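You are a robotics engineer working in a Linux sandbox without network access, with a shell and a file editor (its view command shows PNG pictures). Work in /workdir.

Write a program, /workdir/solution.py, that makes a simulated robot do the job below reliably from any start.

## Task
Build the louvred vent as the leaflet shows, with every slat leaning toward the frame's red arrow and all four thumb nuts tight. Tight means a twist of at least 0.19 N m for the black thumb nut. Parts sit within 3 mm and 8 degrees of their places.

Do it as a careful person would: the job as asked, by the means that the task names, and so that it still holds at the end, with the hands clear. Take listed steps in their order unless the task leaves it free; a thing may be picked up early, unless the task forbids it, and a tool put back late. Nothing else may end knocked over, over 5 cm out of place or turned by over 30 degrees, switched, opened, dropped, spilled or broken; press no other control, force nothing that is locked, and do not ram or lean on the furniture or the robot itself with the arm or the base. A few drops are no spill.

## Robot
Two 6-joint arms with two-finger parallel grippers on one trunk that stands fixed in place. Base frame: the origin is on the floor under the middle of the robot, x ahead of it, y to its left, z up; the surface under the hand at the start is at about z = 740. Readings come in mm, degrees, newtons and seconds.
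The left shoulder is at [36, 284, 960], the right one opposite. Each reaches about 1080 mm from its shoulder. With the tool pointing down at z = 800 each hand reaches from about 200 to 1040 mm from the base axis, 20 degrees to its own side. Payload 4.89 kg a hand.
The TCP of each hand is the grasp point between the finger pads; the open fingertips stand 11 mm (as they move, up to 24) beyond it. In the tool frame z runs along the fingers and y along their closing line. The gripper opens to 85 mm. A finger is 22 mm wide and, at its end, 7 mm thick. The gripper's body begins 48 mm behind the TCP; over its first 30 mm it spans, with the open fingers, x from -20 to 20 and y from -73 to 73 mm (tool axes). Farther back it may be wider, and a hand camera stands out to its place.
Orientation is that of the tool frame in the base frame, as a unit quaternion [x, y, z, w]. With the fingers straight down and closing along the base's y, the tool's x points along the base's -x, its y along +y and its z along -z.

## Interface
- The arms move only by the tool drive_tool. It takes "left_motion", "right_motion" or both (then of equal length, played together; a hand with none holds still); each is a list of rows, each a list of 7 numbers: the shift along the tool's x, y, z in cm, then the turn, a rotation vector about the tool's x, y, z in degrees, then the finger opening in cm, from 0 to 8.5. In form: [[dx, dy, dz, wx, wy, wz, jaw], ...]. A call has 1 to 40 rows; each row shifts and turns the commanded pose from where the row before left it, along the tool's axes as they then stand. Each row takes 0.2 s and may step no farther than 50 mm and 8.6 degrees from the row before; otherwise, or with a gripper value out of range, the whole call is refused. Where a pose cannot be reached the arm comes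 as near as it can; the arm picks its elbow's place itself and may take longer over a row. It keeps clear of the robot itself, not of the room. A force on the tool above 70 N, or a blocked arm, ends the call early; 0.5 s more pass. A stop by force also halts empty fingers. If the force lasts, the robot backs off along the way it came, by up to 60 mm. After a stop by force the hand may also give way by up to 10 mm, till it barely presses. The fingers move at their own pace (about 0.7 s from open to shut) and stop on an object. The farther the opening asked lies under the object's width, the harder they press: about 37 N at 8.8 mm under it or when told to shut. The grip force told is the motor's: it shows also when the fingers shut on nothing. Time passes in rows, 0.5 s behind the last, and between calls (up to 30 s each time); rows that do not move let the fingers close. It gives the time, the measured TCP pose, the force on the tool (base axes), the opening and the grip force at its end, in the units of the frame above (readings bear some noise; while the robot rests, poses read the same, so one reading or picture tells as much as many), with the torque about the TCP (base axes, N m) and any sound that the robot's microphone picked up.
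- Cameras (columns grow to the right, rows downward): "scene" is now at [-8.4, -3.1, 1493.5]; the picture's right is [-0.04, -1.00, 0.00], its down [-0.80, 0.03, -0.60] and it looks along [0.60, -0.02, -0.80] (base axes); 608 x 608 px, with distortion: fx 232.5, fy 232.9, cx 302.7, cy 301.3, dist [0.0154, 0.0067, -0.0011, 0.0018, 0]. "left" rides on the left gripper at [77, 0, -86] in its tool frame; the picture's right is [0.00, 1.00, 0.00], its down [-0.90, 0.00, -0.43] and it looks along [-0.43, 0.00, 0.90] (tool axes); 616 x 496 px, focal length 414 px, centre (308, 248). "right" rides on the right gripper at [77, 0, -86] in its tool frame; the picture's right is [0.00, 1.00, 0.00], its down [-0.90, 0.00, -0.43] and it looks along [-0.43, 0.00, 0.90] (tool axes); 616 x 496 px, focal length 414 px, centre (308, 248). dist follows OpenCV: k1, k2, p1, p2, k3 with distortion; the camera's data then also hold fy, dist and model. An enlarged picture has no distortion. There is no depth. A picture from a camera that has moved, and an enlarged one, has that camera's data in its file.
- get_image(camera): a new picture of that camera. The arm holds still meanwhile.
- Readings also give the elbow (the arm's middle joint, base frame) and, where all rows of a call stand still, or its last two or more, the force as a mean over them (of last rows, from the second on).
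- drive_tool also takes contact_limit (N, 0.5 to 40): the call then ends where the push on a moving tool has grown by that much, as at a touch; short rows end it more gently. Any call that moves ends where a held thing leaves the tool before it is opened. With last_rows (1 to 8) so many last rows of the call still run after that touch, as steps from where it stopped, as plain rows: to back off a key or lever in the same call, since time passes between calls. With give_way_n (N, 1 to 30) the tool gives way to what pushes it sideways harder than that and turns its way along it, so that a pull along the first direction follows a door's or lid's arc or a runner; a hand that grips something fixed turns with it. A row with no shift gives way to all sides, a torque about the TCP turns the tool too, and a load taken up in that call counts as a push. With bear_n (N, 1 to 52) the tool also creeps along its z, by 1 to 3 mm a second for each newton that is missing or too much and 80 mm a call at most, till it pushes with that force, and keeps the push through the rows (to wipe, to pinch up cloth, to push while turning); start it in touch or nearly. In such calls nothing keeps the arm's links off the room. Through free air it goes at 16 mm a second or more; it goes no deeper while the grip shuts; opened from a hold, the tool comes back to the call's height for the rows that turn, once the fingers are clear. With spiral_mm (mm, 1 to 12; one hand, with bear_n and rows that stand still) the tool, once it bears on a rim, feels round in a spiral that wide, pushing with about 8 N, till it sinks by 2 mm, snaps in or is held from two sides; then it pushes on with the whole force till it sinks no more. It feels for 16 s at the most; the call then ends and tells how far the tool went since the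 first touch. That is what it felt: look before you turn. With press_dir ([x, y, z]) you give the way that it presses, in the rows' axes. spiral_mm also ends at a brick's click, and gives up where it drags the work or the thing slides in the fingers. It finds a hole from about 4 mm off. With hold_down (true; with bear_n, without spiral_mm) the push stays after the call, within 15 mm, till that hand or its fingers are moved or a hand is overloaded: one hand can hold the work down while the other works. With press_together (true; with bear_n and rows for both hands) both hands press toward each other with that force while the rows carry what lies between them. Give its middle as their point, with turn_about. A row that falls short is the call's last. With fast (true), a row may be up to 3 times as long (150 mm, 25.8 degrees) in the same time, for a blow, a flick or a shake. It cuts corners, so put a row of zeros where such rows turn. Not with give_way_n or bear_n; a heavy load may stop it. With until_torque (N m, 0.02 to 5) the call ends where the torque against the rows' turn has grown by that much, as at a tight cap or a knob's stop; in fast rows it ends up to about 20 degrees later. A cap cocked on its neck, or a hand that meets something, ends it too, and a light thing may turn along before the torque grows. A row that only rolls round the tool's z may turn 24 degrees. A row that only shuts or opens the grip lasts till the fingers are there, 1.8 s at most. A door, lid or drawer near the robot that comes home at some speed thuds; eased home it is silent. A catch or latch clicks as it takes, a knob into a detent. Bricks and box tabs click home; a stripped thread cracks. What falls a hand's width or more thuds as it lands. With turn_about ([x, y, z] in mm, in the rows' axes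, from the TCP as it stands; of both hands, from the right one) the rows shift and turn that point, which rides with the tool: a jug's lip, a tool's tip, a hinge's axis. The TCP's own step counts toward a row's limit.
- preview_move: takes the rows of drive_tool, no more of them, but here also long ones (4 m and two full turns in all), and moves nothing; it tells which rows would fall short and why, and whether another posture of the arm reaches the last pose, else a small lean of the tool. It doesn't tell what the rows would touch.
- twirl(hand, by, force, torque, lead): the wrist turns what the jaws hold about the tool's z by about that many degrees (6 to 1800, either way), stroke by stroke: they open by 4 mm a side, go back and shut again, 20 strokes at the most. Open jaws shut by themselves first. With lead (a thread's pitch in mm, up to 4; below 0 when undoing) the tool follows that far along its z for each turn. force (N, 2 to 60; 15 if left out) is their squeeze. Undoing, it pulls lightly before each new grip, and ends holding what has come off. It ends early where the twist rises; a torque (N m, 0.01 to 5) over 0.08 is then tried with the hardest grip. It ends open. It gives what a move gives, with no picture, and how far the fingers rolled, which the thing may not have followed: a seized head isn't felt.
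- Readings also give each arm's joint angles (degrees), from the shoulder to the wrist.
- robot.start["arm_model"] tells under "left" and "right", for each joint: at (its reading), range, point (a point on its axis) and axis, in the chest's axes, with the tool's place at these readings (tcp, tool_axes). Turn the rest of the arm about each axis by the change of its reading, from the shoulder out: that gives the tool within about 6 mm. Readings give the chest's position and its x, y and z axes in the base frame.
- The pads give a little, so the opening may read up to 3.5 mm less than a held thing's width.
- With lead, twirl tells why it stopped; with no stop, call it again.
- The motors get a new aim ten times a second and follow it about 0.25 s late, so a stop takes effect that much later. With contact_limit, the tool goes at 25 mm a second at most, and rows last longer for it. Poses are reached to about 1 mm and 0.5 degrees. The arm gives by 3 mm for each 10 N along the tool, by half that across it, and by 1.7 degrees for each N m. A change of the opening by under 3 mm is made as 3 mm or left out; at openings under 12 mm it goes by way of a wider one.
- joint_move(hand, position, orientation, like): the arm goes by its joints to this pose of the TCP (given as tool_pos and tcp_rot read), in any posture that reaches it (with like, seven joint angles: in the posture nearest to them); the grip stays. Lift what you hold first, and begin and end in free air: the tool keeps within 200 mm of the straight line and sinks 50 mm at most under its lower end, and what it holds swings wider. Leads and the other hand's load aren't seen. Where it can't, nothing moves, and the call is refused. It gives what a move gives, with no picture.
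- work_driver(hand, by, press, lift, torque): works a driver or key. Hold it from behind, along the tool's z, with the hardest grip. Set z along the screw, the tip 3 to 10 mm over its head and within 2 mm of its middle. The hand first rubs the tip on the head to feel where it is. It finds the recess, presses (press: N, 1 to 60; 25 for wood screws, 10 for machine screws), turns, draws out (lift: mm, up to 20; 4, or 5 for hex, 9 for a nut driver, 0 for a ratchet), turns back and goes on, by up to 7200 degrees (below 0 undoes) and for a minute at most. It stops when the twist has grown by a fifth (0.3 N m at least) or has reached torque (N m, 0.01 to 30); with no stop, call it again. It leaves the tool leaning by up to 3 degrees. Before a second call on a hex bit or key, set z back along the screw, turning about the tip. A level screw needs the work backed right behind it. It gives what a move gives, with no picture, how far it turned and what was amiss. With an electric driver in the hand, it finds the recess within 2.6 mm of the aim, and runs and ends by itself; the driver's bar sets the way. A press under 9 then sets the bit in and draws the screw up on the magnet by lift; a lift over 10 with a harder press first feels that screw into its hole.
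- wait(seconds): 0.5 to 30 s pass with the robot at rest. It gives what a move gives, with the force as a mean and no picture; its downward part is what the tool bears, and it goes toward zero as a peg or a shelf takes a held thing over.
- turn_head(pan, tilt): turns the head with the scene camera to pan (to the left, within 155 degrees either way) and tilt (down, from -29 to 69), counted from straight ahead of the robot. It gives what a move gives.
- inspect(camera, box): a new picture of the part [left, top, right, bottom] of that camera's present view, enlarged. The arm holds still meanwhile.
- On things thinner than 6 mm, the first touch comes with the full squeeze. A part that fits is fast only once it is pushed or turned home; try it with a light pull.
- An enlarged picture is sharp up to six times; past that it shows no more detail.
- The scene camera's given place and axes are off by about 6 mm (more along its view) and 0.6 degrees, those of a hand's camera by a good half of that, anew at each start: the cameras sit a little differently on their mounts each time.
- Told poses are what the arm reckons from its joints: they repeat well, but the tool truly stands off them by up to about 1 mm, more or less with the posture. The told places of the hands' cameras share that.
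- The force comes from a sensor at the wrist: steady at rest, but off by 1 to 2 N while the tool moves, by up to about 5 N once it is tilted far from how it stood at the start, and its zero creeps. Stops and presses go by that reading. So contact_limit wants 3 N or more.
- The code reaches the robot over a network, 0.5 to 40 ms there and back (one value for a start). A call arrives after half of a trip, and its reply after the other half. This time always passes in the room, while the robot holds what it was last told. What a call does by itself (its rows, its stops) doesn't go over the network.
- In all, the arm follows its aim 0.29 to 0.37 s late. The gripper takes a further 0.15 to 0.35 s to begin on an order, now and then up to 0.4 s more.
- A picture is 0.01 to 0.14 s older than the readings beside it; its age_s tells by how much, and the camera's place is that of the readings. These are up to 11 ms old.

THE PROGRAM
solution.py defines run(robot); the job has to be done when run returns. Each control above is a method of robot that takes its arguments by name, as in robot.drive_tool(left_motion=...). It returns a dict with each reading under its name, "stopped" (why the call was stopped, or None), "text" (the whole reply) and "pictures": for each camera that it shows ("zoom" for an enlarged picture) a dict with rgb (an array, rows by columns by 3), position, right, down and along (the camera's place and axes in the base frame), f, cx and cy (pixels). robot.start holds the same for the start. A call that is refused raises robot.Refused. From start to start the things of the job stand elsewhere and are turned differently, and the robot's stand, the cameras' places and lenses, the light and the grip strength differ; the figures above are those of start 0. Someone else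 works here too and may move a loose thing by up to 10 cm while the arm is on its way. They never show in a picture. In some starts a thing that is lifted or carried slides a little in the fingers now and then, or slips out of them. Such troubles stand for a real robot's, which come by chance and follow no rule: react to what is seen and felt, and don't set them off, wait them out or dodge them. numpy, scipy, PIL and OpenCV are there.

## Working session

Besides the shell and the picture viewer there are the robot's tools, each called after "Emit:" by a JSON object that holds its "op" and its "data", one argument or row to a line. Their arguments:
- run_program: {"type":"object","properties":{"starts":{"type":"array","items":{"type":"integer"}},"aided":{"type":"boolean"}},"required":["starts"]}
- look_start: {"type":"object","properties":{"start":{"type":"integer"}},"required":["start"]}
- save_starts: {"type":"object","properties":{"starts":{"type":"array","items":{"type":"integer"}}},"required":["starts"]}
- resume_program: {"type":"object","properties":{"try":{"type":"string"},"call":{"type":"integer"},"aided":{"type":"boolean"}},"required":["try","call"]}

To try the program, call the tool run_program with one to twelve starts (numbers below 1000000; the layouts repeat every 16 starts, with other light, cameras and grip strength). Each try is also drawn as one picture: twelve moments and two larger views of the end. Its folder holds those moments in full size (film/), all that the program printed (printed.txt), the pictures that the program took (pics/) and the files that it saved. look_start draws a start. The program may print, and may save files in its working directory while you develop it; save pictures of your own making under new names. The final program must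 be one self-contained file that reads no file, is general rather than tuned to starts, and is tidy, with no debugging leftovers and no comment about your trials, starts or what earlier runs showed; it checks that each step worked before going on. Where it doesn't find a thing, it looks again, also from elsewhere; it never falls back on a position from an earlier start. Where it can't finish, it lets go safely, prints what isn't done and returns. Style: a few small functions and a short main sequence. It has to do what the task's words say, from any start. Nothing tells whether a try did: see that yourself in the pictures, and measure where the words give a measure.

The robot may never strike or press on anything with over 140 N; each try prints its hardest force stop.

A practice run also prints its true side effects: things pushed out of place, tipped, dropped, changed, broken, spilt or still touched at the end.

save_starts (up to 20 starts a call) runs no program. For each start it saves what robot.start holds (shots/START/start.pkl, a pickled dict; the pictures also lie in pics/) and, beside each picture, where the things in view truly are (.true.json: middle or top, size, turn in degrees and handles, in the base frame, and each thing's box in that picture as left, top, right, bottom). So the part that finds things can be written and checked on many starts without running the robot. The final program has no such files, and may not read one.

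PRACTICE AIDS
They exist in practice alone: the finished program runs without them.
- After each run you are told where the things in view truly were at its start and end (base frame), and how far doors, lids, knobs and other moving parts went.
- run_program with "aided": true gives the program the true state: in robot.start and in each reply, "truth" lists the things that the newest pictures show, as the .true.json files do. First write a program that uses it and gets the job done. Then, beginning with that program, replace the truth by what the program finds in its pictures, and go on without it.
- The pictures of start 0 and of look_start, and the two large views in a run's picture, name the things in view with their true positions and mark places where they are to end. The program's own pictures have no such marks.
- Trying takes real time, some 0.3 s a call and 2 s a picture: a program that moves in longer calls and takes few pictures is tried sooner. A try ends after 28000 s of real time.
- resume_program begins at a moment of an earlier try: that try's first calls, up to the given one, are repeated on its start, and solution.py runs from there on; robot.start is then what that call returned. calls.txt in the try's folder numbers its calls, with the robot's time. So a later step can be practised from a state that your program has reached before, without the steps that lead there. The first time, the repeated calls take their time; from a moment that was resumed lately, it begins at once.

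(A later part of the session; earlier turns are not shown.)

```bash
cd /workdir; cat src/20_vision.py src/25_survey.py
```

```text
# ---------------------------------------------------------------- measuring in pictures

class View:
    """A pinhole picture with the camera's pose and the shapes that always block its sight."""

    def __init__(self, rgb, camera, focal, centre, blockers=()):
        self.rgb, self.camera, self.focal, self.centre = rgb.astype('f4'), camera, focal, np.array(centre)
        self.blockers, self.tinted = list(blockers), {}

    def pixels(self, points):
        """Where points given in the camera's axes show."""
        return points[..., :2] / np.maximum(points[..., 2:], 1) * self.focal + self.centre

    def point(self, pixel, height):
        """The point at a height that shows at a pixel."""
        ray = self.camera[:3, :3] @ [*(pixel - self.centre) / self.focal, 1]
        return self.camera[:3, 3] + ray * (height - self.camera[2, 3]) / ray[2]

    def shows(self, pixels, margin=3):
        return ((pixels > margin) & (pixels < np.array(self.rgb.shape[1::-1]) - margin)).all(-1)

    def sample(self, tint, pixels):
        if tint not in self.tinted:
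            mix = self.rgb @ np.float32(TINTS[tint])
            if tint == 'black':                                 # teal would pass for black in that mix
                mix -= 1.3 * (self.rgb[..., 1] - self.rgb[..., 0] - 5).clip(0)
            self.tinted[tint] = cv2.GaussianBlur(mix, (0, 0), .7)
        return cv2.remap(self.tinted[tint], pixels.astype('f4'), None, cv2.INTER_LINEAR,
                         borderMode=cv2.BORDER_REPLICATE)


def rim(view, solid, seen):
    """Points along a solid's silhouette, closer on its short sides, with their outward directions in the picture."""
    flat = view.pixels(apply(seen, solid.corners))
    order = cv2.convexHull(flat.astype('f4'), returnPoints=False)[:, 0]
    order = np.append(order, order[0])
    sides = np.diff(flat[order], axis=0)
    run = np.append(0, np.cumsum(np.minimum(norm(sides, axis=1), 900) ** .5))
    at = np.interp(np.arange(.5, run[-1]), run, np.arange(len(run)))
    side, part = at.astype(int), (at % 1)[:, None]
    points = solid.corners[order[side]] * (1 - part) + solid.corners[order[side + 1]] * part
    return points, unit(sides[side, ::-1] * [1, -1])


def may_overlap(view, *pair):
    rays = [pose[:3, 3] - view.camera[:3, 3] for _, pose in pair]
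    return norm(unit(rays[0]) - unit(rays[1])) < sum(shape.radius / norm(ray) for (shape, _), ray in zip(pair, rays))


def outline(view, shape, pose, others=()):
    """The visible outline of a shape: for each layer its tint, points and outward directions."""
    seen, layers = inv(view.camera) @ pose, []
    eye = inv(seen)[:3, 3]
    others = [*view.blockers, *(other for other in others if may_overlap(view, (shape, pose), other))]
    for tint, solids in shape.layers:
        points, outward = map(np.vstack, zip(*(rim(view, solid, seen) for solid in solids)))
        ahead = apply(seen, points)
        beside = points + (outward * ahead[:, 2:] * 1.5 / view.focal) @ seen[:2, :3]
        keep = view.shows(view.pixels(ahead)) & (ahead[:, 2] > 20)
        if solids is shape.solids:
            keep[keep] = ~pierced(solids, eye, beside[keep], 9)
        else:
            keep[keep] = ~pierced(shape.solids, eye, points[keep], .998)
        for other, place in others:
            there = inv(place) @ pose
            keep[keep] = ~pierced(other.solids, apply(there, eye), apply(there, beside[keep]), .99)
        if keep.any():
            layers.append((tint, points[keep], outward[keep]))
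    return layers


def edges(view, tint, pixels, outward, reach):
    """How far outward of each pixel the tint falls off, and how sure that edge is (0 to 1)."""
    steps = np.arange(-reach - 2, reach + 2.1)
    spots = pixels[:, None] + steps[:, None] * outward[:, None]
    profiles = np.array([view.sample(mix, spots) for mix in (tint, 'bright')])
    fall, dimming = profiles[..., :-2] - profiles[..., 2:]
    fall = np.hypot(fall, .7 * dimming) if tint == 'metal' else fall
    before, middle, after = fall[:, :-2], fall[:, 1:-1], fall[:, 2:]
    peaks = np.where((middle >= before) & (middle > after), middle, 0).clip(0)
    top = np.arange(len(pixels)), (peaks * np.exp(-.5 * (steps[2:-2] / reach) ** 2)).argmax(1)
    fine = (before - after)[top] / np.minimum(2 * (before - 2 * middle + after)[top], -1e-3)
    return steps[2:-2][top[1]] + fine.clip(-1, 1), peaks[top] ** 2 / (peaks[top] ** 2 + 10 ** 2)


def solve(marks, poses, spread, values, reach):
    """Moves the values till the outlines lie on the pictures' edges; also gives the share that does.

    marks holds a view and an outline for each pose, in camera axes, that poses(values) gives.
    spread says how far each value may be from zero.
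    """
    def project(values):
        return [view.pixels(apply(seen, points))
                for (view, layers), seen in zip(marks, poses(values)) for _, points, _ in layers]

    strands = [(view, tint, outward) for view, layers in marks for tint, _, outward in layers]
    if not strands:
        return values, 0
    normals, pixels = np.vstack([outward for *_, outward in strands]), project(values)
    found = [edges(view, tint, at, outward, reach) for (view, tint, outward), at in zip(strands, pixels)]
    (offset, sure), pixels = map(np.hstack, zip(*found)), np.vstack(pixels)
    slopes = np.array([((np.vstack(project(values + step)) - pixels) * normals).sum(1) / .01
                       for step in .01 * np.eye(len(values))]).T
    stiffness, change = 1 / np.square(spread), np.zeros(len(values))
    for scale in np.geomspace(reach, max(.7, reach / 4), 5):
        weight = sure / (1 + ((offset - slopes @ change) / scale) ** 2) ** 2 / 4
        change = np.linalg.solve(slopes.T * weight @ slopes + np.diag(stiffness),
                                 slopes.T * weight @ offset - stiffness * values)
    return values + change, np.mean(sure * np.exp(-.5 * (offset - slopes @ change) ** 2 / 1.2 ** 2))


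def fit(views, shape, pose, spread, others=(), pivot=None, riders=(), reaches=(8, 4, 2, 2)):
    """The pose near the given one at which a shape best matches the views, and how well (0 to 1).

    spread says how far it may shift along and turn about the axes of the pivot.
    riders are shapes that move with it, each with its pose on it.
    """
    pivot = level(pose) if pivot is None else pivot
    step, rest = np.zeros(6), inv(pivot) @ pose
    pairs = list(product(views, [(shape, np.eye(4)), *riders]))
    cameras = np.array([inv(view.camera) @ pivot for view, _ in pairs])
    seats = np.array([rest @ seat for _, (_, seat) in pairs])
    for reach in reaches:
        marks = [(view, outline(view, kind, pivot @ motion(step) @ rest @ seat,
                                [other for other in others if kind is shape or other[0] is not kind]))
                 for view, (kind, seat) in pairs]
        step, match = solve(marks, lambda x: cameras @ motion(x) @ seats, spread, step, reach)
    return pivot @ motion(step) @ rest, match


def silhouette(view, solids, pose, corner=(0, 0), size=None, scale=1):
    """The part of a window of the picture that the solids cover."""
    seen, mask = inv(view.camera) @ pose, np.zeros(size or view.rgb.shape[:2], 'u1')
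    for solid in solids:
        flat = (view.pixels(apply(seen, solid.corners)) - corner) / scale
        cv2.fillConvexPoly(mask, cv2.convexHull(np.int32(flat * 16)), 1, shift=4)
    return mask


def edge_sources(view, tint, corner, size, scale, within):
    """A window whose sum over an area is the length of that area's border at which the tint falls off."""
    grid = np.arange(size * 2) * scale / 2 - scale / 4
    grid = np.float32(np.dstack(np.meshgrid(grid, grid)) + corner)
    down, right = np.gradient(cv2.resize(cv2.GaussianBlur(view.sample(tint, grid), (0, 0), 1.5), (size, size)))
    gain = 1 / np.sqrt(down ** 2 + right ** 2 + 8 ** 2)
    if within is not None:
        gain *= cv2.remap(within, grid[::2, ::2], None, cv2.INTER_NEAREST)
    return -np.gradient(down * gain, axis=0) - np.gradient(right * gain, axis=1)


def slide(view, shape, poses, margin, within=None):
    """Slides each pose sideways by up to margin mm to where it suits the picture; gives (score, pose) pairs."""
    middle = apply(inv(view.camera), poses[0][:3, 3])
    zoom = view.focal / middle[2]
    scale = max(1, zoom * shape.radius / 36)
    half, slack = int(1.2 * shape.radius * zoom / scale) + 2, int(margin * zoom / scale) + 1
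    centre, size, found = view.pixels(middle), next_fast_len(2 * (half + slack), True), []
    sources = {tint: rfft2(edge_sources(view, tint, centre - (half + slack) * scale, size, scale, within))
               for tint, _ in shape.layers}
    for pose in poses:
        eye, total = apply(inv(pose), view.camera[:3, 3]), 0
        for tint, solids in shape.layers:
            if solids is not shape.solids:
                hidden = pierced(shape.solids, eye, np.array([solid.corners.mean(0) for solid in solids]), .999)
                solids = [solid for solid, gone in zip(solids, hidden) if not gone]
            mask = silhouette(view, solids, pose, centre - half * scale, (size, size), scale).astype('f4')
            along = irfft2(sources[tint] * rfft2(mask).conj(), mask.shape)[:2 * slack + 1, :2 * slack + 1]
            total += (abs(along) if tint == 'metal' else along) - .3 * np.hypot(*np.gradient(mask)).sum()
        _, score, _, peak = cv2.minMaxLoc(total)
        pixel = view.pixels(apply(inv(view.camera), pose[:3, 3])) + (np.array(peak) - slack) * scale
        found.append((score, shift(*view.point(pixel, pose[2, 3]) - pose[:3, 3]) @ pose))
    return found


# ---------------------------------------------------------------- finding things on the table

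WOOD = np.float32([190, 165, 125])


def balanced(rgb):
    """The picture with exposure and colour cast set so that the table has its usual colour."""
    red, green, blue = np.moveaxis(rgb[::4, ::4].astype('f4'), 2, 0)
    wood = (red > 1.2 * blue) & (green > 1.12 * blue) & (red > 70)
    return rgb * (WOOD / np.median(rgb[::4, ::4][wood], 0) if wood.mean() > .05 else 1)


def camera_pose(picture):
    pose = shift(*picture['position'])
    axes = np.transpose([picture['right'], picture['down'], picture['along']])
    pose[:3, :3] = Rotation.from_matrix(axes).as_matrix()
    return pose


def cast_of(picture):
    """A camera's colour cast, from the warmer half of what it shows of the table."""
    view = View(picture['rgb'], camera_pose(picture), picture['f'], (picture['cx'], picture['cy']))
    pixels = view.pixels(apply(inv(view.camera), list(product(range(450, 900, 10), range(-550, 550, 10), [TABLE]))))
    colours = view.rgb[tuple(np.int32(pixels[view.shows(pixels)]).T[::-1])]
    warmth = colours[:, 1] - colours[:, 2]
    return np.median(colours[warmth >= np.median(warmth)], 0) / WOOD


def view_of(picture, cast, camera, blockers=()):
    centre = picture['cx'] - .5, picture['cy'] - .5
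    return View(balanced(picture['rgb'] / cast), camera, picture['f'], centre, blockers)


def top_view(views):
    """Views from one place joined into one that looks straight down, a millimetre to the pixel."""
    eye = views[0].camera[:3, 3]
    camera, focal = shift(*eye) @ turn(x=180) @ turn(z=90), eye[2] - TABLE
    centre, size = (720 - eye[1], 1200 - eye[0]), (1560, 900)
    total, weight = 0, 1e-20
    for view in views:
        warp = lens(focal, *centre) @ (inv(camera) @ view.camera)[:3, :3] @ inv(lens(view.focal, *view.centre))
        blend = np.outer(*map(np.hanning, view.rgb.shape[:2])) ** 2
        for shape, pose in view.blockers:
            blend *= ~cover(view, shape.solids, pose)
        tile = cv2.warpPerspective(np.dstack([view.rgb * blend[..., None], blend]).astype('f4'), warp, size)
        total, weight = total + tile[..., :3], weight + tile[..., 3:]
    return View(total / weight, camera, focal, centre, views[0].blockers)


def lens(focal, cx, cy):
    return np.array([[focal, 0, cx], [0, focal, cy], [0, 0, 1]])


class Thing:
    """Something on the table. A part that is built in has a seat: its pose on the frame."""

    def __init__(self, shape, pose, inspected=False):
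        self.shape, self.pose, self.inspected = shape, pose, inspected
        self.seat, self.tight = None, False

    def __getitem__(self, index):
        return (self.shape, self.pose)[index]


def colour_masks(view):
    """The pixels of each colour within the table's edges."""
    red, green, blue = np.moveaxis(cv2.GaussianBlur(view.rgb, (0, 0), 1), 2, 0)
    brown, teal, dark = (blue < .76 * red - 3) & (green > .6 * red), green + blue > 2.3 * red + 25, green < 105
    plain = ~teal & ~brown & (red > 0)
    lit = cv2.erode(np.uint8(brown & (red > 140)), np.ones((5, 5)))
    border = max(cv2.findContours(lit, cv2.RETR_EXTERNAL, cv2.CHAIN_APPROX_SIMPLE)[0], key=cv2.contourArea)
    table = cv2.fillConvexPoly(np.zeros_like(lit), cv2.convexHull(border), 1) > 0
    _, labels, boxes, _ = cv2.connectedComponentsWithStats(np.uint8(dark))
    masks = {'brown': brown, 'teal': teal, 'red': red > green + 70, 'silver': plain & ~dark, 'dark': plain & dark,
             'white': plain & (blue > 165), 'grey': plain & (85 < green) & (green < 190) & (blue > .87 * red),
             'speck': (boxes[:, 2:4].max(1) < 10)[labels]}
    return {colour: mask & table for colour, mask in masks.items()}


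def guesses(view, shape, rests, ray, margin, within):
    """For each way that a shape may lie, and either way round, its likeliest pose near a line of sight."""
    for rest in rests:
        x, y, _ = ray[0] + (ray[1] - ray[0]) * (rest[2, 3] - ray[0][2]) / (ray[1] - ray[0])[2]
        span = shape.period if abs(rest[2, 2]) > .9999 else 360
        yaws = np.linspace(0, span, max(1, round(span * min(shape.radius, 150) / 380)), endpoint=False)
        scored = slide(view, shape, [shift(x, y) @ turn(z=yaw) @ rest for yaw in yaws], margin, within)
        winner = best(scored)
        yield winner
        if span == 360:
            yield best([entry for entry in scored if entry[1][:3, 1] @ winner[:3, 1] < 0])


def likeliest(views, shape, fits, others):
    """Of several fits, the one that explains most of the edges in the views; earlier ones are favoured."""
    scored = []
    for rank, (pose, match) in enumerate(fits):
        seen, whole = (sum(len(points) for view in views for _, points, _ in outline(view, shape, pose, hiding))
                       for hiding in (others, ()))
        match *= min(1, 2.5 * seen / (whole + 1))
        scored.append(((match - .3) * seen ** .7 * .97 ** min(rank, 4), (pose, match)))
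    return best(scored)


def identify(view, shape, blob, others):
    """The pose at which a shape explains a patch of the view from above, and its match."""
    spots = np.argwhere(blob)[:, ::-1]
    ray = view.camera[:3, 3], view.point(spots[norm(spots - spots.mean(0), axis=1).argmin()], TABLE)
    spread = {SLAT: (9, 9, .3, 1, 10, 9), FRAME: (30, 30, 9, .6, .6, 9)}.get(shape, (30, 30, .1, .05, .05, 9))
    reaches = (24, 12, 6, 3, 2)[0 if shape.radius > 130 else 2:]
    return likeliest([view], shape, [fit([view], shape, guess, spread, others, reaches=reaches) for guess in guesses(
        view, shape, shape.rests, ray, shape.radius + 5, None if shape is FRAME else grown(blob, 8))], others)


def locate(views, shape, ray, margin, others, known=()):
    """How a part lies near a line of sight, from close views, and its match.

    Odd ways to lie, and poses next to the best one, are tried only if the usual ones don't explain the views well.
    """
    def starts(rests):
        return [guess for view, within in clues for guess in guesses(view, shape, rests, ray, margin, within)]

    def fits(poses, spread=(8, 8, 10, 12, 12, 8), doubt=.1):
        found = [fit(views, shape, pose, spread, others, reaches=(12, 6, 3, 2)) for pose in poses]
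        return [(pose, match * possible(shape, pose, others) - doubt) for pose, match in found]

    clues = [(views[0], None)] if known else novelties(views[0], shape, others)
    usual = (5, 5, 4, 3, 10, 5) if shape is SLAT else (5, 5, 4, 1, 1, 5)
    pose, match = likeliest(views, shape, fits([*known, *starts(shape.rests)], usual, 0), others)
    if match < .62:
        pose, match = likeliest(views, shape, [(pose, match), *fits(starts(shape.odd_rests))], others)
    for _ in range(3):
        if shape.period and .25 < match < .7:
            pose, match = likeliest(views, shape, [(pose, match), *fits(neighbours(pose))], others)
    return pose, match


def neighbours(pose):
    return [pose @ turn(y=180)] + [near for side in SIDES for near in (
        pose @ shift(y=10 * side), shift(z=7 * side) @ pose, pose @ turn(x=5 * side), pose @ turn(y=90 * side))]


def possible(shape, pose, others):
    """Whether a part at a pose is neither in the table nor in another thing, but for a slat in the rack's slots."""
    def clashes(kind, seen):
        return (kind is shape and gap([hull(*kind.solids)], seen[None, :3, 3]) < 2
                or (shape, kind) != (SLAT, RACK) and gap(kind.solids, apply(seen, shape.points[::5])) < -3)

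    return shape.bottom(pose) > TABLE - 3 and not any(clashes(kind, inv(place) @ pose) for kind, place in others)


def novelties(view, shape, others):
    """Pictures and masks in which to look for a new part: edges off the known outlines, and its unexplained colour."""
    borders = sum(cv2.morphologyEx(silhouette(view, kind.solids, pose), cv2.MORPH_GRADIENT, np.ones((7, 7)))
                  for kind, pose in [*others, *view.blockers])
    colour = {kind: colour for kind, colour, *_ in SIGNS}[shape]
    patches = unexplained(view, colour_masks(view), colour, [*others, *view.blockers])
    painted = np.multiply.outer(100 * cv2.medianBlur(np.uint8(patches), 7), TINTS[shape.layers[0][0]])
    return [(view, np.uint8(borders == 0)), (View(painted, view.camera, view.focal, view.centre), None)]


def grown(mask, margin):
    return cv2.dilate(np.uint8(mask), np.ones((2 * margin + 1,) * 2))


def cover(view, solids, pose):
    return grown(silhouette(view, solids, pose), 4) > 0


def unexplained(view, masks, colour, things):
    """The pixels of a colour that the known things don't account for."""
    free = masks[colour].copy()
    for kind, pose in things:
        free &= ~cover(view, kind.holes + kind.pins * (colour != 'speck'), pose) | masks['teal']
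        if kind not in BACKDROPS.get(colour, ()):
            free &= ~cover(view, kind.solids, pose)
    return free


def largest_patch(mask):
    _, labels = cv2.connectedComponents(grown(mask, 2))
    return mask & (labels == np.bincount(labels[mask], minlength=1).argmax())


COUNTS = {LEAFLET: 1, FRAME: 1, GUARD: 1, PLATE: 1, RACK: 1, COMB: 2, SLAT: 8, NUT: 4, SLEEVE: 4}
# What gives a shape away: a colour, the least patch of that (mm2) and the least match of the outline there.
SIGNS = [(LEAFLET, 'white', 30000, .4), (FRAME, 'red', 150, .5), (GUARD, 'grey', 8000, .5), (PLATE, 'white', 8000, .5),
         (RACK, 'white', 2500, .45), (COMB, 'dark', 2200, .45), (SLAT, 'teal', 250, .35), (NUT, 'dark', 250, .45),
         (SLEEVE, 'speck', 15, .58), (SLEEVE, 'silver', 120, .55)]
# The things against which a colour stands out.
BACKDROPS = {'dark': (FRAME, PLATE, GUARD, RACK), 'teal': (FRAME, PLATE, GUARD, RACK, COMB), 'silver': (SLAT,),
             'speck': set(COUNTS) - {LEAFLET}}


def candidates(view, shape, free, patch, least, others):
    """The matches and poses at which a shape explains patches of a mask."""
    while (blob := largest_patch(free)).sum() >= patch:
        pose, match = identify(view, shape, blob, others)
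        explained = cover(view, shape.solids, pose) & free
        if DEBUG: print('   ', shape.name, blob.sum(), pose[:3, 3], round(match, 2), explained.sum())  # dev
        if match > least and explained.sum() >= patch:
            yield match, pose
            blob = explained
        free = free & ~blob


def surfaced(view, shape, pose):
    """A pose, drawn toward the camera till it is no longer in the table."""
    sight = (view.camera - pose)[:3, 3]
    return shift(*sight * max(0, TABLE - shape.bottom(pose)) / sight[2]) @ pose


def search(view, things, shapes=COUNTS):
    """Adds to the things those that the view shows besides them, the clearest first."""
    masks = colour_masks(view)
    for shape, colour, patch, least in SIGNS:
        count = COUNTS[shape] - sum(thing.shape is shape for thing in things)
        if count <= 0 or shape not in shapes:
            continue
        free = unexplained(view, masks, colour, things)
        for match, pose in sorted(candidates(view, shape, free, patch, least, things), key=first, reverse=True):
            own = cover(view, shape.solids, pose) & free
            if count and own.sum() >= patch:
                things.append(Thing(shape, surfaced(view, shape, pose) if shape is SLAT else pose))
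                things[-1].match = match  # dev
                count, free = count - 1, free & ~own
DEBUG = False  # dev
```

```bash
cd /workdir; cat src/30_arm.py src/40_bench.py
```

```text
# ---------------------------------------------------------------- arms

DOWN = turn(y=180)
MOUNT = shift(76.8, 0, -86.2) @ turn(y=-25.5) @ turn(z=90)


class Setback(Exception):
    """A step didn't work; the table has to be looked at again."""


def lean_and_yaw(tool):
    """A tool's attitude as a lean out of the vertical after a turn about it."""
    axis = np.array([tool[1, 2], -tool[0, 2], 0])
    lean = unit(axis) * np.degrees(np.arctan2(norm(axis), -tool[2, 2]))
    upright = turn(*-lean) @ tool @ DOWN
    return lean, np.degrees(np.arctan2(upright[1, 0], upright[0, 0]))


class Arm:
    def __init__(self, robot, side):
        self.robot, self.side, self.sign = robot, side, 1 if side == 'left' else -1
        self.base = np.array([60, 420 * self.sign, 960])
        self.home = shift(480, 580 * self.sign, 1060) @ DOWN
        self.mount, self.cast, self.jaw = MOUNT, cast_of(robot.start['pictures'][side]), 85
        self.load = self.hold = self.lost = None
        self.read(robot.start)

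    def read(self, reply):
        self.pose = shift(*reply[f'{self.side}_tool_pos'])
        self.pose[:3, :3] = Rotation.from_quat(reply[f'{self.side}_tcp_rot']).as_matrix()
        self.width, self.force, self.torque = (
            np.array(reply[f'{self.side}_{name}']) for name in ('grip_width', 'force', 'wrist_torque'))
        return reply

    @property
    def downward(self):
        return (-self.pose[2, :3]).tolist()

    def posture(self, tool):
        """For a tool pose: the way from the shoulder to the forearm's end, the wrist's roll and the arm's heading."""
        wrist = tool[:3, 3] - 242 * tool[:3, 2] - self.base
        heading = np.arctan2(wrist[1], wrist[0]) + self.sign * np.arcsin(min(1, 134 / norm(wrist[:2])))
        across = np.array([-np.sin(heading), np.cos(heading), 0])
        link = unit(np.cross(tool[:3, 2], across))
        roll = np.arctan2(-tool[:3, 1] @ link, -tool[:3, 0] @ link)
        return wrist + 134 * self.sign * across - 100 * link, np.degrees(roll), np.degrees(heading)

    def side_yaw(self, tool):
        """A yaw about square to that of a tool pose, on the side to which the wrist can roll."""
        return lean_and_yaw(tool)[1] - 80 * np.sign(self.posture(tool)[1])

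    def reaches(self, tool, spare=0):
        stretch, roll, _ = self.posture(tool)
        return 200 < norm(stretch) < 810 - spare and abs(roll) < 170 - 2 * spare and tool[2, 2] < -.5

    def path(self, start, goal, step=45):
        """Poses on the straight way to a goal, rolling the way that the wrist can."""
        (lean, yaw), (goal_lean, goal_yaw) = lean_and_yaw(start), lean_and_yaw(goal)
        swing = sum(self.posture(goal)[1:]) - sum(self.posture(start)[1:])
        swing += wrapped(goal_yaw - yaw - swing)
        way, tilt = goal[:3, 3] - start[:3, 3], goal_lean - lean
        count = int(max(norm(way) / step, (abs(swing) + norm(tilt)) / 8.4)) + 1
        return [shift(*start[:3, 3] + t * way) @ turn(*lean + t * tilt) @ turn(z=yaw + t * swing) @ DOWN
                for t in np.arange(1, count + 1) / count]

    def drive(self, steps, **limits):
        """Plays steps of the tool; tells why they were stopped, if they were."""
        rows = [[*map(float, [*step[:3, 3] / 10, *turn_of(step), self.jaw / 10])] for step in steps]
        for first in range(0, len(rows), 40):
            reply = self.read(self.robot.drive_tool(**{f'{self.side}_motion': rows[first:first + 40]}, **limits))
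            if self.load and self.width < 1:
                self.load, self.lost = None, self.load
                raise Setback(f'the {self.lost.shape.name} has slipped out')
            if reply['stopped']:
                log('stopped', self.pose[:3, 3], self.force, self.width, reply['stopped'][:60])  # dev
                return reply['stopped']
        return None

    def move(self, *goals, step=45, **limits):
        poses = [self.pose]
        for goal in goals:
            poses += self.path(poses[-1], goal, step)
        return self.drive([inv(a) @ b for a, b in zip(poses, poses[1:])], **limits)

    def settle(self, goal):
        """Takes out what is left of an error, in the whole millimetres and half degrees that the arm follows."""
        for _ in range(2):
            way, angle = goal[:3, 3] - self.pose[:3, 3], turn_of(goal @ inv(self.pose))
            error = np.array([way.round() * (abs(way) > (.65, .65, 1.5)), (angle * 2).round() / 2 * (abs(angle) > (.6, .6, .33))])
            if not error.any() or abs(error).max() > 4:
                break
            self.drive([motion((error @ self.pose[:3, :3]).ravel())])

    def grip(self, jaw, rows=1, **limits):
        self.jaw = jaw
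        self.drive([np.eye(4)] * rows, **limits)

    def view(self):
        picture = self.robot.get_image(camera=self.side)['pictures'][self.side]
        tool = camera_pose(picture) @ inv(MOUNT)
        tool[:3, 3] = self.pose[:3, 3]
        fingers = [(shape(round(float(self.width), 1)), tool) for shape in (pads_shape, hand_shape)]
        return view_of(picture, self.cast, tool @ self.mount, fingers)


def calibrate(arm, views, frame):
    """Finds how the hand's camera sits, from its own fingertips and from views of the frame."""
    def poses(values):
        camera = inv(MOUNT @ motion(values[:6]))
        return [seen for tool in tools for seen in (camera @ inv(tool) @ frame @ motion(values[6:]), camera)]

    tools, values = [view.blockers[0][1] for view in views], np.zeros(12)
    for reach in 24, 24, 16, 8, 4, 2, 2:
        marks = []
        for view, tool in zip(views, tools):
            view.camera, pads = tool @ MOUNT @ motion(values[:6]), view.blockers[0][0]
            points, outward = map(np.vstack, zip(*(rim(view, pad, inv(view.camera) @ tool) for pad in pads.solids)))
            back, inner = points[:, 2].max() - points[:, 2], abs(points[:, 1]) < abs(points[:, 1]).min() + .1
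            bare = (back < 6) | inner & (back < 30)
            marks += [(view, outline(view, FRAME, frame @ motion(values[6:]))),
                      (view, [('dark', points[bare], outward[bare])])]
        values, match = solve(marks, poses, (4, 4, 6, .5, .5, .5, 20, 20, .1, .02, .02, 5), values, reach)
    arm.mount = MOUNT @ motion(values[:6])
    log('calibrated', arm.side, values, match)  # dev
    return frame @ motion(values[6:]), match


# ---------------------------------------------------------------- what is where

CLEAR = TABLE + 90


class Bench:
    """The robot's arms and what it knows of the table."""

    def __init__(self, robot):
        self.robot, self.arms = robot, [Arm(robot, 'left'), Arm(robot, 'right')]
        self.things, self.tried, self.missed = [], [], []
        self.cast, self.scene_error, self.overview = cast_of(robot.start['pictures']['scene']), None, None

    @property
    def frame(self):
        for thing in self.things:
            if thing.shape is FRAME:
                return thing
        raise Setback('the frame is not in sight')

    def loose(self, *shapes):
        return [thing for thing in self.things if thing.shape in shapes and thing.seat is None]

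    def built(self, *shapes):
        return [thing for thing in self.things if thing.shape in shapes and thing.seat is not None]

    def besides(self, *things):
        return [thing for thing in self.things if thing not in (*things, *(arm.load for arm in self.arms))]

    def obstacles(self, *ignored):
        return np.vstack([np.zeros((0, 3))] + [apply(pose, shape.points) for shape, pose in self.besides(*ignored)])

    def was_missed(self, shape, pose):
        """Whether a part that seemed to be there has already proved not to be."""
        return any(kind is shape and norm((place - pose)[:3, 3]) < 5 for kind, place in self.missed)

    def nearer_arm(self, point):
        return min(self.arms, key=lambda arm: norm(arm.base - point) + norm(arm.pose[:3, 3] - point) / 4)

    def move_frame(self, pose):
        self.frame.pose = pose
        for thing in self.built(*COUNTS):
            thing.pose = pose @ thing.seat


def clearance(arm, tool, jaw, points):
    """How near the hand or the wrist comes to any of the points; below zero also if it is too near the table."""
    body = [*hand_shape(jaw).solids, *WRIST]
    joints = np.linspace(arm.base + arm.posture(tool)[0], apply(tool, (0, 0, -242)), 3)
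    if min(joints[:, 2].min() - 75, *(apply(tool, solid.corners)[:, 2].min() for solid in body)) < TABLE + 2:
        return -9
    high = points[points[:, 2] > joints[:, 2].min() - 110]
    points = apply(inv(tool), points)
    points = points[(abs(points[:, 0]) < 115) & (abs(points[:, 1]) < 95) & (points[:, 2] < 45)]
    return min(gap(pads_shape(jaw).solids + body, points), norm(high - joints[:, None], axis=2).min(initial=999) - 80)


def lowest(arm, tool):
    """The height of the lowest bit of the fingers or of what they hold."""
    tips = pads_shape(round(arm.jaw)).bottom(tool)
    return min(tips, arm.load.shape.bottom(tool @ arm.hold)) if arm.load else tips


def travel(bench, arm, goal):
    """Takes a hand to a pose: over the things on the table, round the leaflet and with the other arm away."""
    for other in bench.arms:
        if other is not arm and goal is not arm.home:
            park(bench, other)
    start, end = (shift(z=max(0, CLEAR - lowest(arm, tool))) @ tool for tool in (arm.pose, goal))
    tall = bench.obstacles(*(thing for thing in bench.things if thing.shape is not LEAFLET))
    for back in 0, 50, 100, 150, 200:
        route = [shift(-back if tool[0, 3] > 650 else 0) @ tool for tool in (start, end)]
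        poses = arm.path(*route, 25)[:-1]
        if all(clearance(arm, tool, 85, tall) > 5 for tool in poses) and not (arm.load and any(
                gap(arm.load.shape.solids, apply(inv(tool @ arm.hold), tall)) < 10 for tool in poses)):
            break
    if stop := arm.move(start, *(route if back else []), end, goal, step=24 if arm.load else 45):
        raise Setback(f'the {arm.side} hand was stopped on its way: {stop}')
    if norm((goal - arm.pose)[:3, 3]) > 12:
        raise Setback(f'the {arm.side} hand does not reach {goal[:3, 3].round()}')


def park(bench, arm):
    if norm(arm.pose[:3, 3] - arm.home[:3, 3]) > 20:
        travel(bench, arm, arm.home)


def vantage(bench, arm, point, distance, yaw, pitch):
    """A free tool pose, near the given yaw, from which the hand's camera looks down at a point."""
    x, y = unit((point - arm.base)[:2])
    points = bench.obstacles()
    for slant, swing in sorted(product(range(0, 49, 12), range(-150, 181, 30)), key=lambda way: 5 * way[0] + abs(way[1])):
        tool = (shift(*point) @ turn(slant * y, -slant * x) @ turn(z=yaw + swing) @ DOWN @ turn(y=-pitch)
                @ shift(z=-distance) @ turn(y=-4) @ turn(z=90) @ inv(MOUNT))
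        if arm.reaches(tool) and clearance(arm, tool, 85, points) > 20:
            return tool
    raise Setback(f'the {arm.side} hand has no view of {point.round()}')


def look_at(bench, arm, point, distance, yaw=None, pitches=(8, 30)):
    """Brings the open hand over a point and takes a picture from each of several angles."""
    arm.jaw, views = 85, []
    for pitch in pitches:
        yaw = lean_and_yaw(arm.pose)[1] if yaw is None or views else yaw
        travel(bench, arm, vantage(bench, arm, np.array(point), distance, yaw, pitch))
        views.append(arm.view())
    return views


def close_views(bench, arm, thing, yaw=None, pitches=(8, 30)):
    return look_at(bench, arm, thing.pose[:3, 3], max(210, 2.2 * thing.shape.radius), yaw, pitches)


def overlook(bench):
    """Takes the arms out of the way and a sharp picture of the whole table."""
    for arm in bench.arms:
        park(bench, arm)
    scene, tiles = bench.robot.get_image(camera='scene')['pictures']['scene'], []
    spots = [(900, y, 290) for y in (420, -50, -520)] + [(540, y, 215) for y in (480, 130, -220, -570)]
    for x, y, half in spots:
        right, down, along = apply(inv(camera_pose(scene)), [x, y, TABLE])
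        window = [int(np.clip(scene['c' + axis] + scene['f'] * (at + side * half) / along, 0, len(scene['rgb'])))
                  for side in SIDES for axis, at in (('x', right), ('y', down))]
        picture = bench.robot.inspect(camera='scene', box=window)['pictures']['zoom']
        tiles.append(view_of(picture, bench.cast, camera_pose(picture)))
    return top_view(tiles)


def track_frame(bench, view):
    """Finds the frame again, by the silhouette of all that is built, if it has been moved far."""
    before, (pose, match) = bench.frame.pose, frame_fit(bench, [view])
    log('overview frame', match)  # dev
    if match < .55:
        solids = [TRAY] + [Solid(apply(part.seat, part.shape.corners)) for part in bench.built(COMB, GUARD)]
        guessed = [before @ turn(z=yaw) for yaw in range(-45, 46, 3)]
        bench.move_frame(best(slide(view, Shape('vent', ('grey', solids)), guessed, 130)))
        pose, match = max((pose, match), frame_fit(bench, [view]), key=lambda found: found[1])
    bench.move_frame(pose if match > .5 and norm((pose - before)[:3, 3]) > 4 else before)


def survey(bench):
    """Checks that the known things are still where they were, and finds the others."""
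    view = bench.overview = overlook(bench)
    view.camera = bench.scene_error @ view.camera
    track_frame(bench, view)
    for arm in bench.arms:
        if arm.load:
            arm.load.pose = arm.pose @ arm.hold
    for thing in bench.besides(*bench.loose(FRAME, RACK, PLATE), *bench.built(*COUNTS)):
        if thing in bench.missed or not refit(bench, [view], thing, .4 if thing.inspected else .55):
            bench.things.remove(thing)
    search(view, bench.things)
    bench.things = [thing for thing in bench.things if thing.inspected or not bench.was_missed(*thing)]
    log('survey', ' '.join(f'{shape.name}:{len(bench.loose(shape))}' for shape in COUNTS))  # dev
    for thing in bench.things: thing.seat is None and log('found', thing)  # dev
    show('survey', view, bench.things)  # dev


def refit(bench, views, thing, least, slack=.05):
    """Corrects a loose thing's pose a little, if it shows well enough; tells whether it does."""
    pose, match = fit(views, *thing, (2, 2, slack, .05, slack, 1), bench.besides(thing))
    if match > least:
        thing.pose = pose
    return match > least


def refit_around(bench, views, point, radius, *ignored):
    for thing in bench.besides(*bench.loose(FRAME, LEAFLET), *bench.built(*COUNTS), *ignored):
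        if norm(thing.pose[:3, 3] - point) < thing.shape.radius + radius:
            refit(bench, views, thing, .6, 4 if thing.shape in (SLAT, SLEEVE, NUT) else .05)


def look_for(bench, shape, spots):
    """Looks round spots with a hand's camera for a part that isn't known yet; tells whether one was found."""
    found = []
    for x, y in spots:
        spot = np.array([x, y, TABLE + 20])
        views = look_at(bench, bench.nearer_arm(spot), spot, 290)
        refit_around(bench, views, spot, 100)
        pose, match = locate(views, shape, (spot, spot + (0, 0, 1)), 90, bench.besides())
        log('look for', Thing(shape, pose), match)  # dev
        show('lookfor', views, [(shape, pose)])  # dev
        if match > .55 and not bench.was_missed(shape, pose):
            found.append((match, Thing(shape, pose, inspected=True)))
            if match > .62:
                break
    bench.things += [best(found)] if found else []
    return bool(found)


def scan(bench, shape):
    """Looks over the table with the hands' cameras for a part that the head can't see."""
    hiding = [apply(thing.pose, spot)[:2] for kind, spots in (
        (FRAME, [(-65, 0, 0), (65, 0, 0)]), (PLATE, [(0, -55, 0), (0, 55, 0)]), (GUARD, [(0, -60, 0), (0, 60, 0)]),
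        (RACK, [(0, -65, 0), (0, 65, 0)])) for thing in bench.loose(kind) for spot in spots]
    if not look_for(bench, shape, [*hiding, *product((850, 690, 530), range(-560, 561, 160))]):
        bench.missed.clear()
        raise Setback(f'no loose {shape.name} is in sight')


def prepare(bench):
    """Finds the frame and tunes all three cameras on it."""
    bench.things = []
    bench.robot.turn_head(pan=0, tilt=48)
    search(overlook(bench), bench.things, [LEAFLET, FRAME])
    if not bench.loose(FRAME):
        scan(bench, FRAME)
        bench.frame.pose, _ = fit([overlook(bench)], *bench.frame, (30, 30, 9, .6, .6, 9), reaches=(24, 12, 6, 3, 2))
    first_seen = bench.frame.pose
    bench.frame.pose = on_table(first_seen)
    for arm in bench.arms:
        views = [close_views(bench, arm, bench.frame, yaw * arm.sign, [8])[0] for yaw in (-100, -10, 80)]
        bench.frame.pose, match = calibrate(arm, views, best(slide(views[1], FRAME, [bench.frame.pose], 60)))
        show('calibration', views, [bench.frame])  # dev
        if match < .65:
            raise Setback(f'the frame does not show clearly to the {arm.side} hand')
    seen, match = fit([overlook(bench)], FRAME, first_seen, (5, 5, 3, .2, .2, 2))
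    if match < .6 or norm((seen - first_seen)[:3, 3]) > 4:
        raise Setback('the frame was moved')
    bench.scene_error = bench.frame.pose @ inv(seen)


def inspect_part(bench, arm, part, yaw):
    """Looks at a loose part from close by, from a second side if need be, to settle how it lies; gives the pictures."""
    shape, ray = part.shape, (bench.overview.camera[:3, 3], part.pose[:3, 3])
    for _ in range(2):
        views = close_views(bench, arm, part, yaw)
        known = part.pose, best(slide(views[0], shape, [part.pose], 10))
        pose, match = locate(views, shape, ray, 12, bench.besides(part), known)
        log('inspect', Thing(shape, pose), match)  # dev
        show('inspect', views, [(shape, pose)])  # dev
        if match > (.42 if shape.period else .55):
            part.pose, part.inspected = pose, True
            refit_around(bench, views, pose[:3, 3], shape.radius + 20, part)
            return views
        yaw = arm.side_yaw(arm.pose)
    part.inspected = False
    bench.missed.append(part)
    raise Setback(f'the {shape.name} is not where it was')


def frame_fit(bench, views):
    """The frame's pose in the views, and its match. It is taken to have moved only where that shows clearly."""
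    riders = [(thing.shape, thing.seat) for thing in bench.built(GUARD, NUT) or bench.built(COMB)]
    others = [thing for thing in bench.things if thing is not bench.frame]
    still, moved = (fit(views, *bench.frame, (far, far, .02, .02, .02, yaw), others, riders=riders, reaches=reaches)
                    for far, yaw, reaches in ((.7, .07, (4, 2)), (4, 1.5, (16, 8, 4, 2))))
    return moved if moved[1] > still[1] + .05 else still


def check_frame(bench, views):
    """Follows small moves of the frame."""
    pose, match = frame_fit(bench, views)
    log('frame', offset(level(pose), bench.frame.pose, pose), match, Thing(FRAME, pose))  # dev
    if match < .25:
        raise Setback('the frame is not where it was')
    if match > .35:
        bench.move_frame(pose)
```

```bash
cd /workdir; cat src/50_plan.py
```

```text
# ---------------------------------------------------------------- choosing grips

class Handling(NamedTuple):
    point: tuple        # where the part is pinched
    depth: float        # how far the fingertips reach past that point
    width: float        # how wide the part is there
    play: float         # how much wider the fingers open to let it go
    entry: float        # how far above its seat it meets the studs or the slots
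    press: float        # the push that seats it, in N
    lay: tuple          # turns about its y at which it can be let go on the table, the better ones first


HANDLING = {COMB: Handling((0, 0, 0), 4, 22, 6, 61, 9, (0, 48, -48, 132, -132)),
            SLAT: Handling((6.15, 0, 14), 5, 2, 10, 14, 9, (20, 50, 80, 135)),
            SLEEVE: Handling((0, 0, 15), 10, 14, 7, 59, 6, (90, -90, 0)),
            GUARD: Handling((0, 0, 12), 6, 18, 10, 13, 9, (0,)),
            NUT: Handling((0, 0, 3), 7, 26, 8, 5, 4, (0, 44, -44, 90, -90))}
PITCHES = (0, 15, -15, 30, -30, 45, -45, 54, -54)


class Grip(NamedTuple):
    tool: np.ndarray    # the tool's pose when the fingers shut
    hold: np.ndarray    # the part's pose in the tool after that
    width: float
    jaw: float
    cost: float
    by_ear: bool = False


def pinch(point, across, width, depth, pitch=0):
    """The tool pose that shuts on a point along a line, coming from as far above as it can, or pitched from there."""
    side = unit(np.cross(across, (0, 0, -1)))
    tool = shift(*point)
    tool[:3, :3] = np.transpose([side, across, np.cross(side, across)])
    return tool @ turn(y=pitch) @ shift(z=depth - finger_tip(width))


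def raised(tool, jaw, floor):
    """A tool pose, lifted as far as it takes to keep the fingertips above a height."""
    return shift(z=max(0, floor - pads_shape(jaw).bottom(tool))) @ tool


def ear_grips(pose):
    """A slat that lies flat stands up, on its foot or on its head, between fingers that shut on one of its ears."""
    for y, side, pitch, jaw in product((-60, 60, -64, 64, -68, 68), SIDES, (0, 12, 24, 36), (20, 16)):
        ear = level(pose @ shift(-6.15, y, -15))
        tool = pinch(ear[:3, 3], side * ear[:3, 0], 2, 6, -pitch * side * np.sign(y))
        tool = raised(tool, jaw, max(TABLE + .5, ear[2, 3] - 4))
        foot = apply(tool, (0, 0, finger_tip(2)))
        stood = shift(*foot - ear[:3, 3]) @ ear @ turn(y=180 * (pose[2, 2] < 0)) @ shift(6.15, -apply(inv(ear), foot)[1] - y, 14)
        hold = inv(tool) @ stood
        yield Grip(tool, hold, 2, jaw, 2 + (abs(y) - 60) / 4 + (20 - jaw) / 2 + pitch / 3 + 4 * (hold[0, 3] < 0), True)


def chords(shape, pose):
    """Where a part can be pinched: a like pose of it, a point on that, the line to shut along and the width."""
    use = HANDLING[shape]
    if shape.period:
        for y in range(-70, 71, 14) if shape is COMB else range(-30, 31, 15):
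            yield pose, np.add(use.point, (0, y, 0)), pose[:3, 0], use.width
            if shape is COMB:
                yield pose, (0, y, 0), pose[:3, 2], 20
            if shape is SLAT and shape.bottom(pose) > TABLE + 1.5:
                yield pose, (0, y, 0), pose[:3, :3] @ unit(np.array([6.15, 0, 19.8])), 42
        return
    pose = pose @ turn(z=np.degrees(np.arctan2(pose[2, 1], pose[2, 0])) * (abs(pose[2, 2]) < .98))
    for spin, flip in product(range(0, 180, 15), (0, 180) if shape is SLEEVE else (0,)):
        like = pose @ turn(z=spin) @ turn(y=flip)
        yield like, use.point, like[:3, 1], use.width
    if shape is SLEEVE:
        yield pose, (0, 0, 0), pose[:3, 2], 46


def grips(part):
    """The ways to take a part as it lies."""
    shape, pose = part
    if shape is SLAT and pose[2, 2] < .85:
        yield from ear_grips(pose)
    if shape is SLAT and pose[2, 2] > .99:                      # in a slot it comes free when it is plumb
        pose = pose @ shift(-6, 0, -14) @ turn(y=np.degrees(pose[2, 0])) @ shift(6, 0, 14)
    floor = max(TABLE, shape.bottom(pose)) + .7
    for (like, point, across, width), side, pitch, room in product(chords(shape, pose), SIDES, PITCHES, (11, 7)):
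        if abs(across[2]) < .7:
            jaw = max(12, width + room)
            tool = pinch(apply(like, point), side * across, width, HANDLING[shape].depth, pitch)
            lifted = raised(tool, jaw, floor)
            hold, lift = inv(lifted) @ like, (lifted - tool)[2, 3]
            aside = abs(hold[0, 3] + 42 * (shape is COMB))      # a comb's end should be under the camera
            if pads_shape(width).bottom(lifted) < apply(like, point)[2] - 3:
                slant = abs(pitch) / 15 + pitch ** 2 / 400 + 10 * abs(across[2])
                yield Grip(lifted, hold, width, jaw, aside / 20 + slant + (11 - room + lift) / 4)


def tool_for(shape, pose, hold):
    """Where the tool is when the part that it holds is at a pose, or as low as combs or table let the fingers go."""
    in_comb = shape is SLAT and pose[2, 3] > TABLE + 25
    return raised(pose @ inv(hold), HANDLING[shape].width + HANDLING[shape].play, TABLE + (22 if in_comb else 1))


def likenesses(shape, pose):
    """The poses that come to the same as the given one."""
    return [pose @ turn(z=spin) for spin in range(0, 360, shape.period or 15)]


def trouble(arm, tool, jaw, points):
    """How awkward a tool pose is: infinite where it is out of reach or in the way of something."""
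    if not all(arm.reaches(shift(z=lift) @ tool, 4) for lift in (0, 85)):
        return np.inf
    room = clearance(arm, tool, jaw, points)
    return np.inf if room < -2.5 else max(0, 3 - room) ** 2 + max(0, 10 - room) / 10


def best_goal(arm, shape, hold, goals, points):
    """The cost of the cheapest goal that an arm can bring a held part to, and that goal, or None."""
    chosen, use = (np.inf, None), HANDLING[shape]
    for cost, goal in sorted(goals, key=first):
        lean = 1 + goal[2, :3] @ hold[2, :3]
        cost += 40 * lean
        if cost + .5 < chosen[0] and lean < .5:
            cost += trouble(arm, tool_for(shape, goal, hold), use.width + use.play, points) / 10
            chosen = min(chosen, (cost, goal), key=first)
    return chosen


def plan(bench, parts, goals, arms):
    """The cheapest way to bring one of the parts to one of the goals: part, arm and grip, or None."""
    options, chosen = [], (np.inf, None)
    for part in parts:
        others = bench.obstacles(part)
        for grip in grips(part):
            failed = sum(15 + 25 * (abs(tool[:3, 0] @ grip.tool[:3, 0]) > .9) for tool in bench.tried
                         if norm((tool - grip.tool)[:3, 3]) < 12)
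            options += [(grip.cost + failed + max(0, norm(grip.tool[:3, 3] - arm.base) - 750) / 80, part, arm, grip, others)
                        for arm in arms]
    for cost, part, arm, grip, others in sorted(options, key=first):
        if cost + .7 > chosen[0]:
            break
        cost += trouble(arm, grip.tool, grip.jaw, others)
        if cost + .3 < chosen[0] and clearance(arm, grip.tool, grip.jaw, apply(part.pose, part.shape.points)) > 0:
            cost += best_goal(arm, part.shape, grip.hold, [goal for goal in goals if cost + goal[0] < chosen[0]], others)[0]
            chosen = min(chosen, (cost, (part, arm, grip)), key=first)
    log('plan', chosen[0], chosen[1] and (chosen[1][0], chosen[1][1].side, chosen[1][2].hold[:3, 3], chosen[1][2].tool[:3, 2], chosen[1][2][2:]))  # dev
    return chosen[1]


def free_spots(bench, shape, attitudes=None):
    """Poses on bare table at which a part can be let go, the cheaper the better both hands get at them."""
    view = bench.overview
    rests = [shape.resting(attitude) for attitude in attitudes or [turn(y=tilt) for tilt in HANDLING[shape].lay]]

    def footprint(pose, points):
        return np.int32(view.pixels(apply(inv(view.camera), apply(pose, points) * (1, 1, 0) + (0, 0, TABLE))))

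    bare, spots = grown(colour_masks(view)['brown'], 2), []
    for kind, pose in bench.besides():
        cv2.fillConvexPoly(bare, cv2.convexHull(footprint(pose, kind.corners)), 0)
    room = cv2.distanceTransform(bare, cv2.DIST_L2, 3)
    for x, y, yaw in product(range(450, 900, 40), range(-440, 441, 40), range(0, 360, 45)):
        spot = shift(x, y) @ turn(z=yaw)
        if (space := room[tuple(footprint(spot @ rests[0], shape.points[::11]).T[::-1])].min()) > 15:
            spots.append((40 + np.hypot(x - 550, 2 * y) / 100 + max(0, 55 - space) / 5, spot))
    return [(cost + 2 * rank, spot @ rest)
            for cost, spot in sorted(spots, key=first)[:100] for rank, rest in enumerate(rests)]
```

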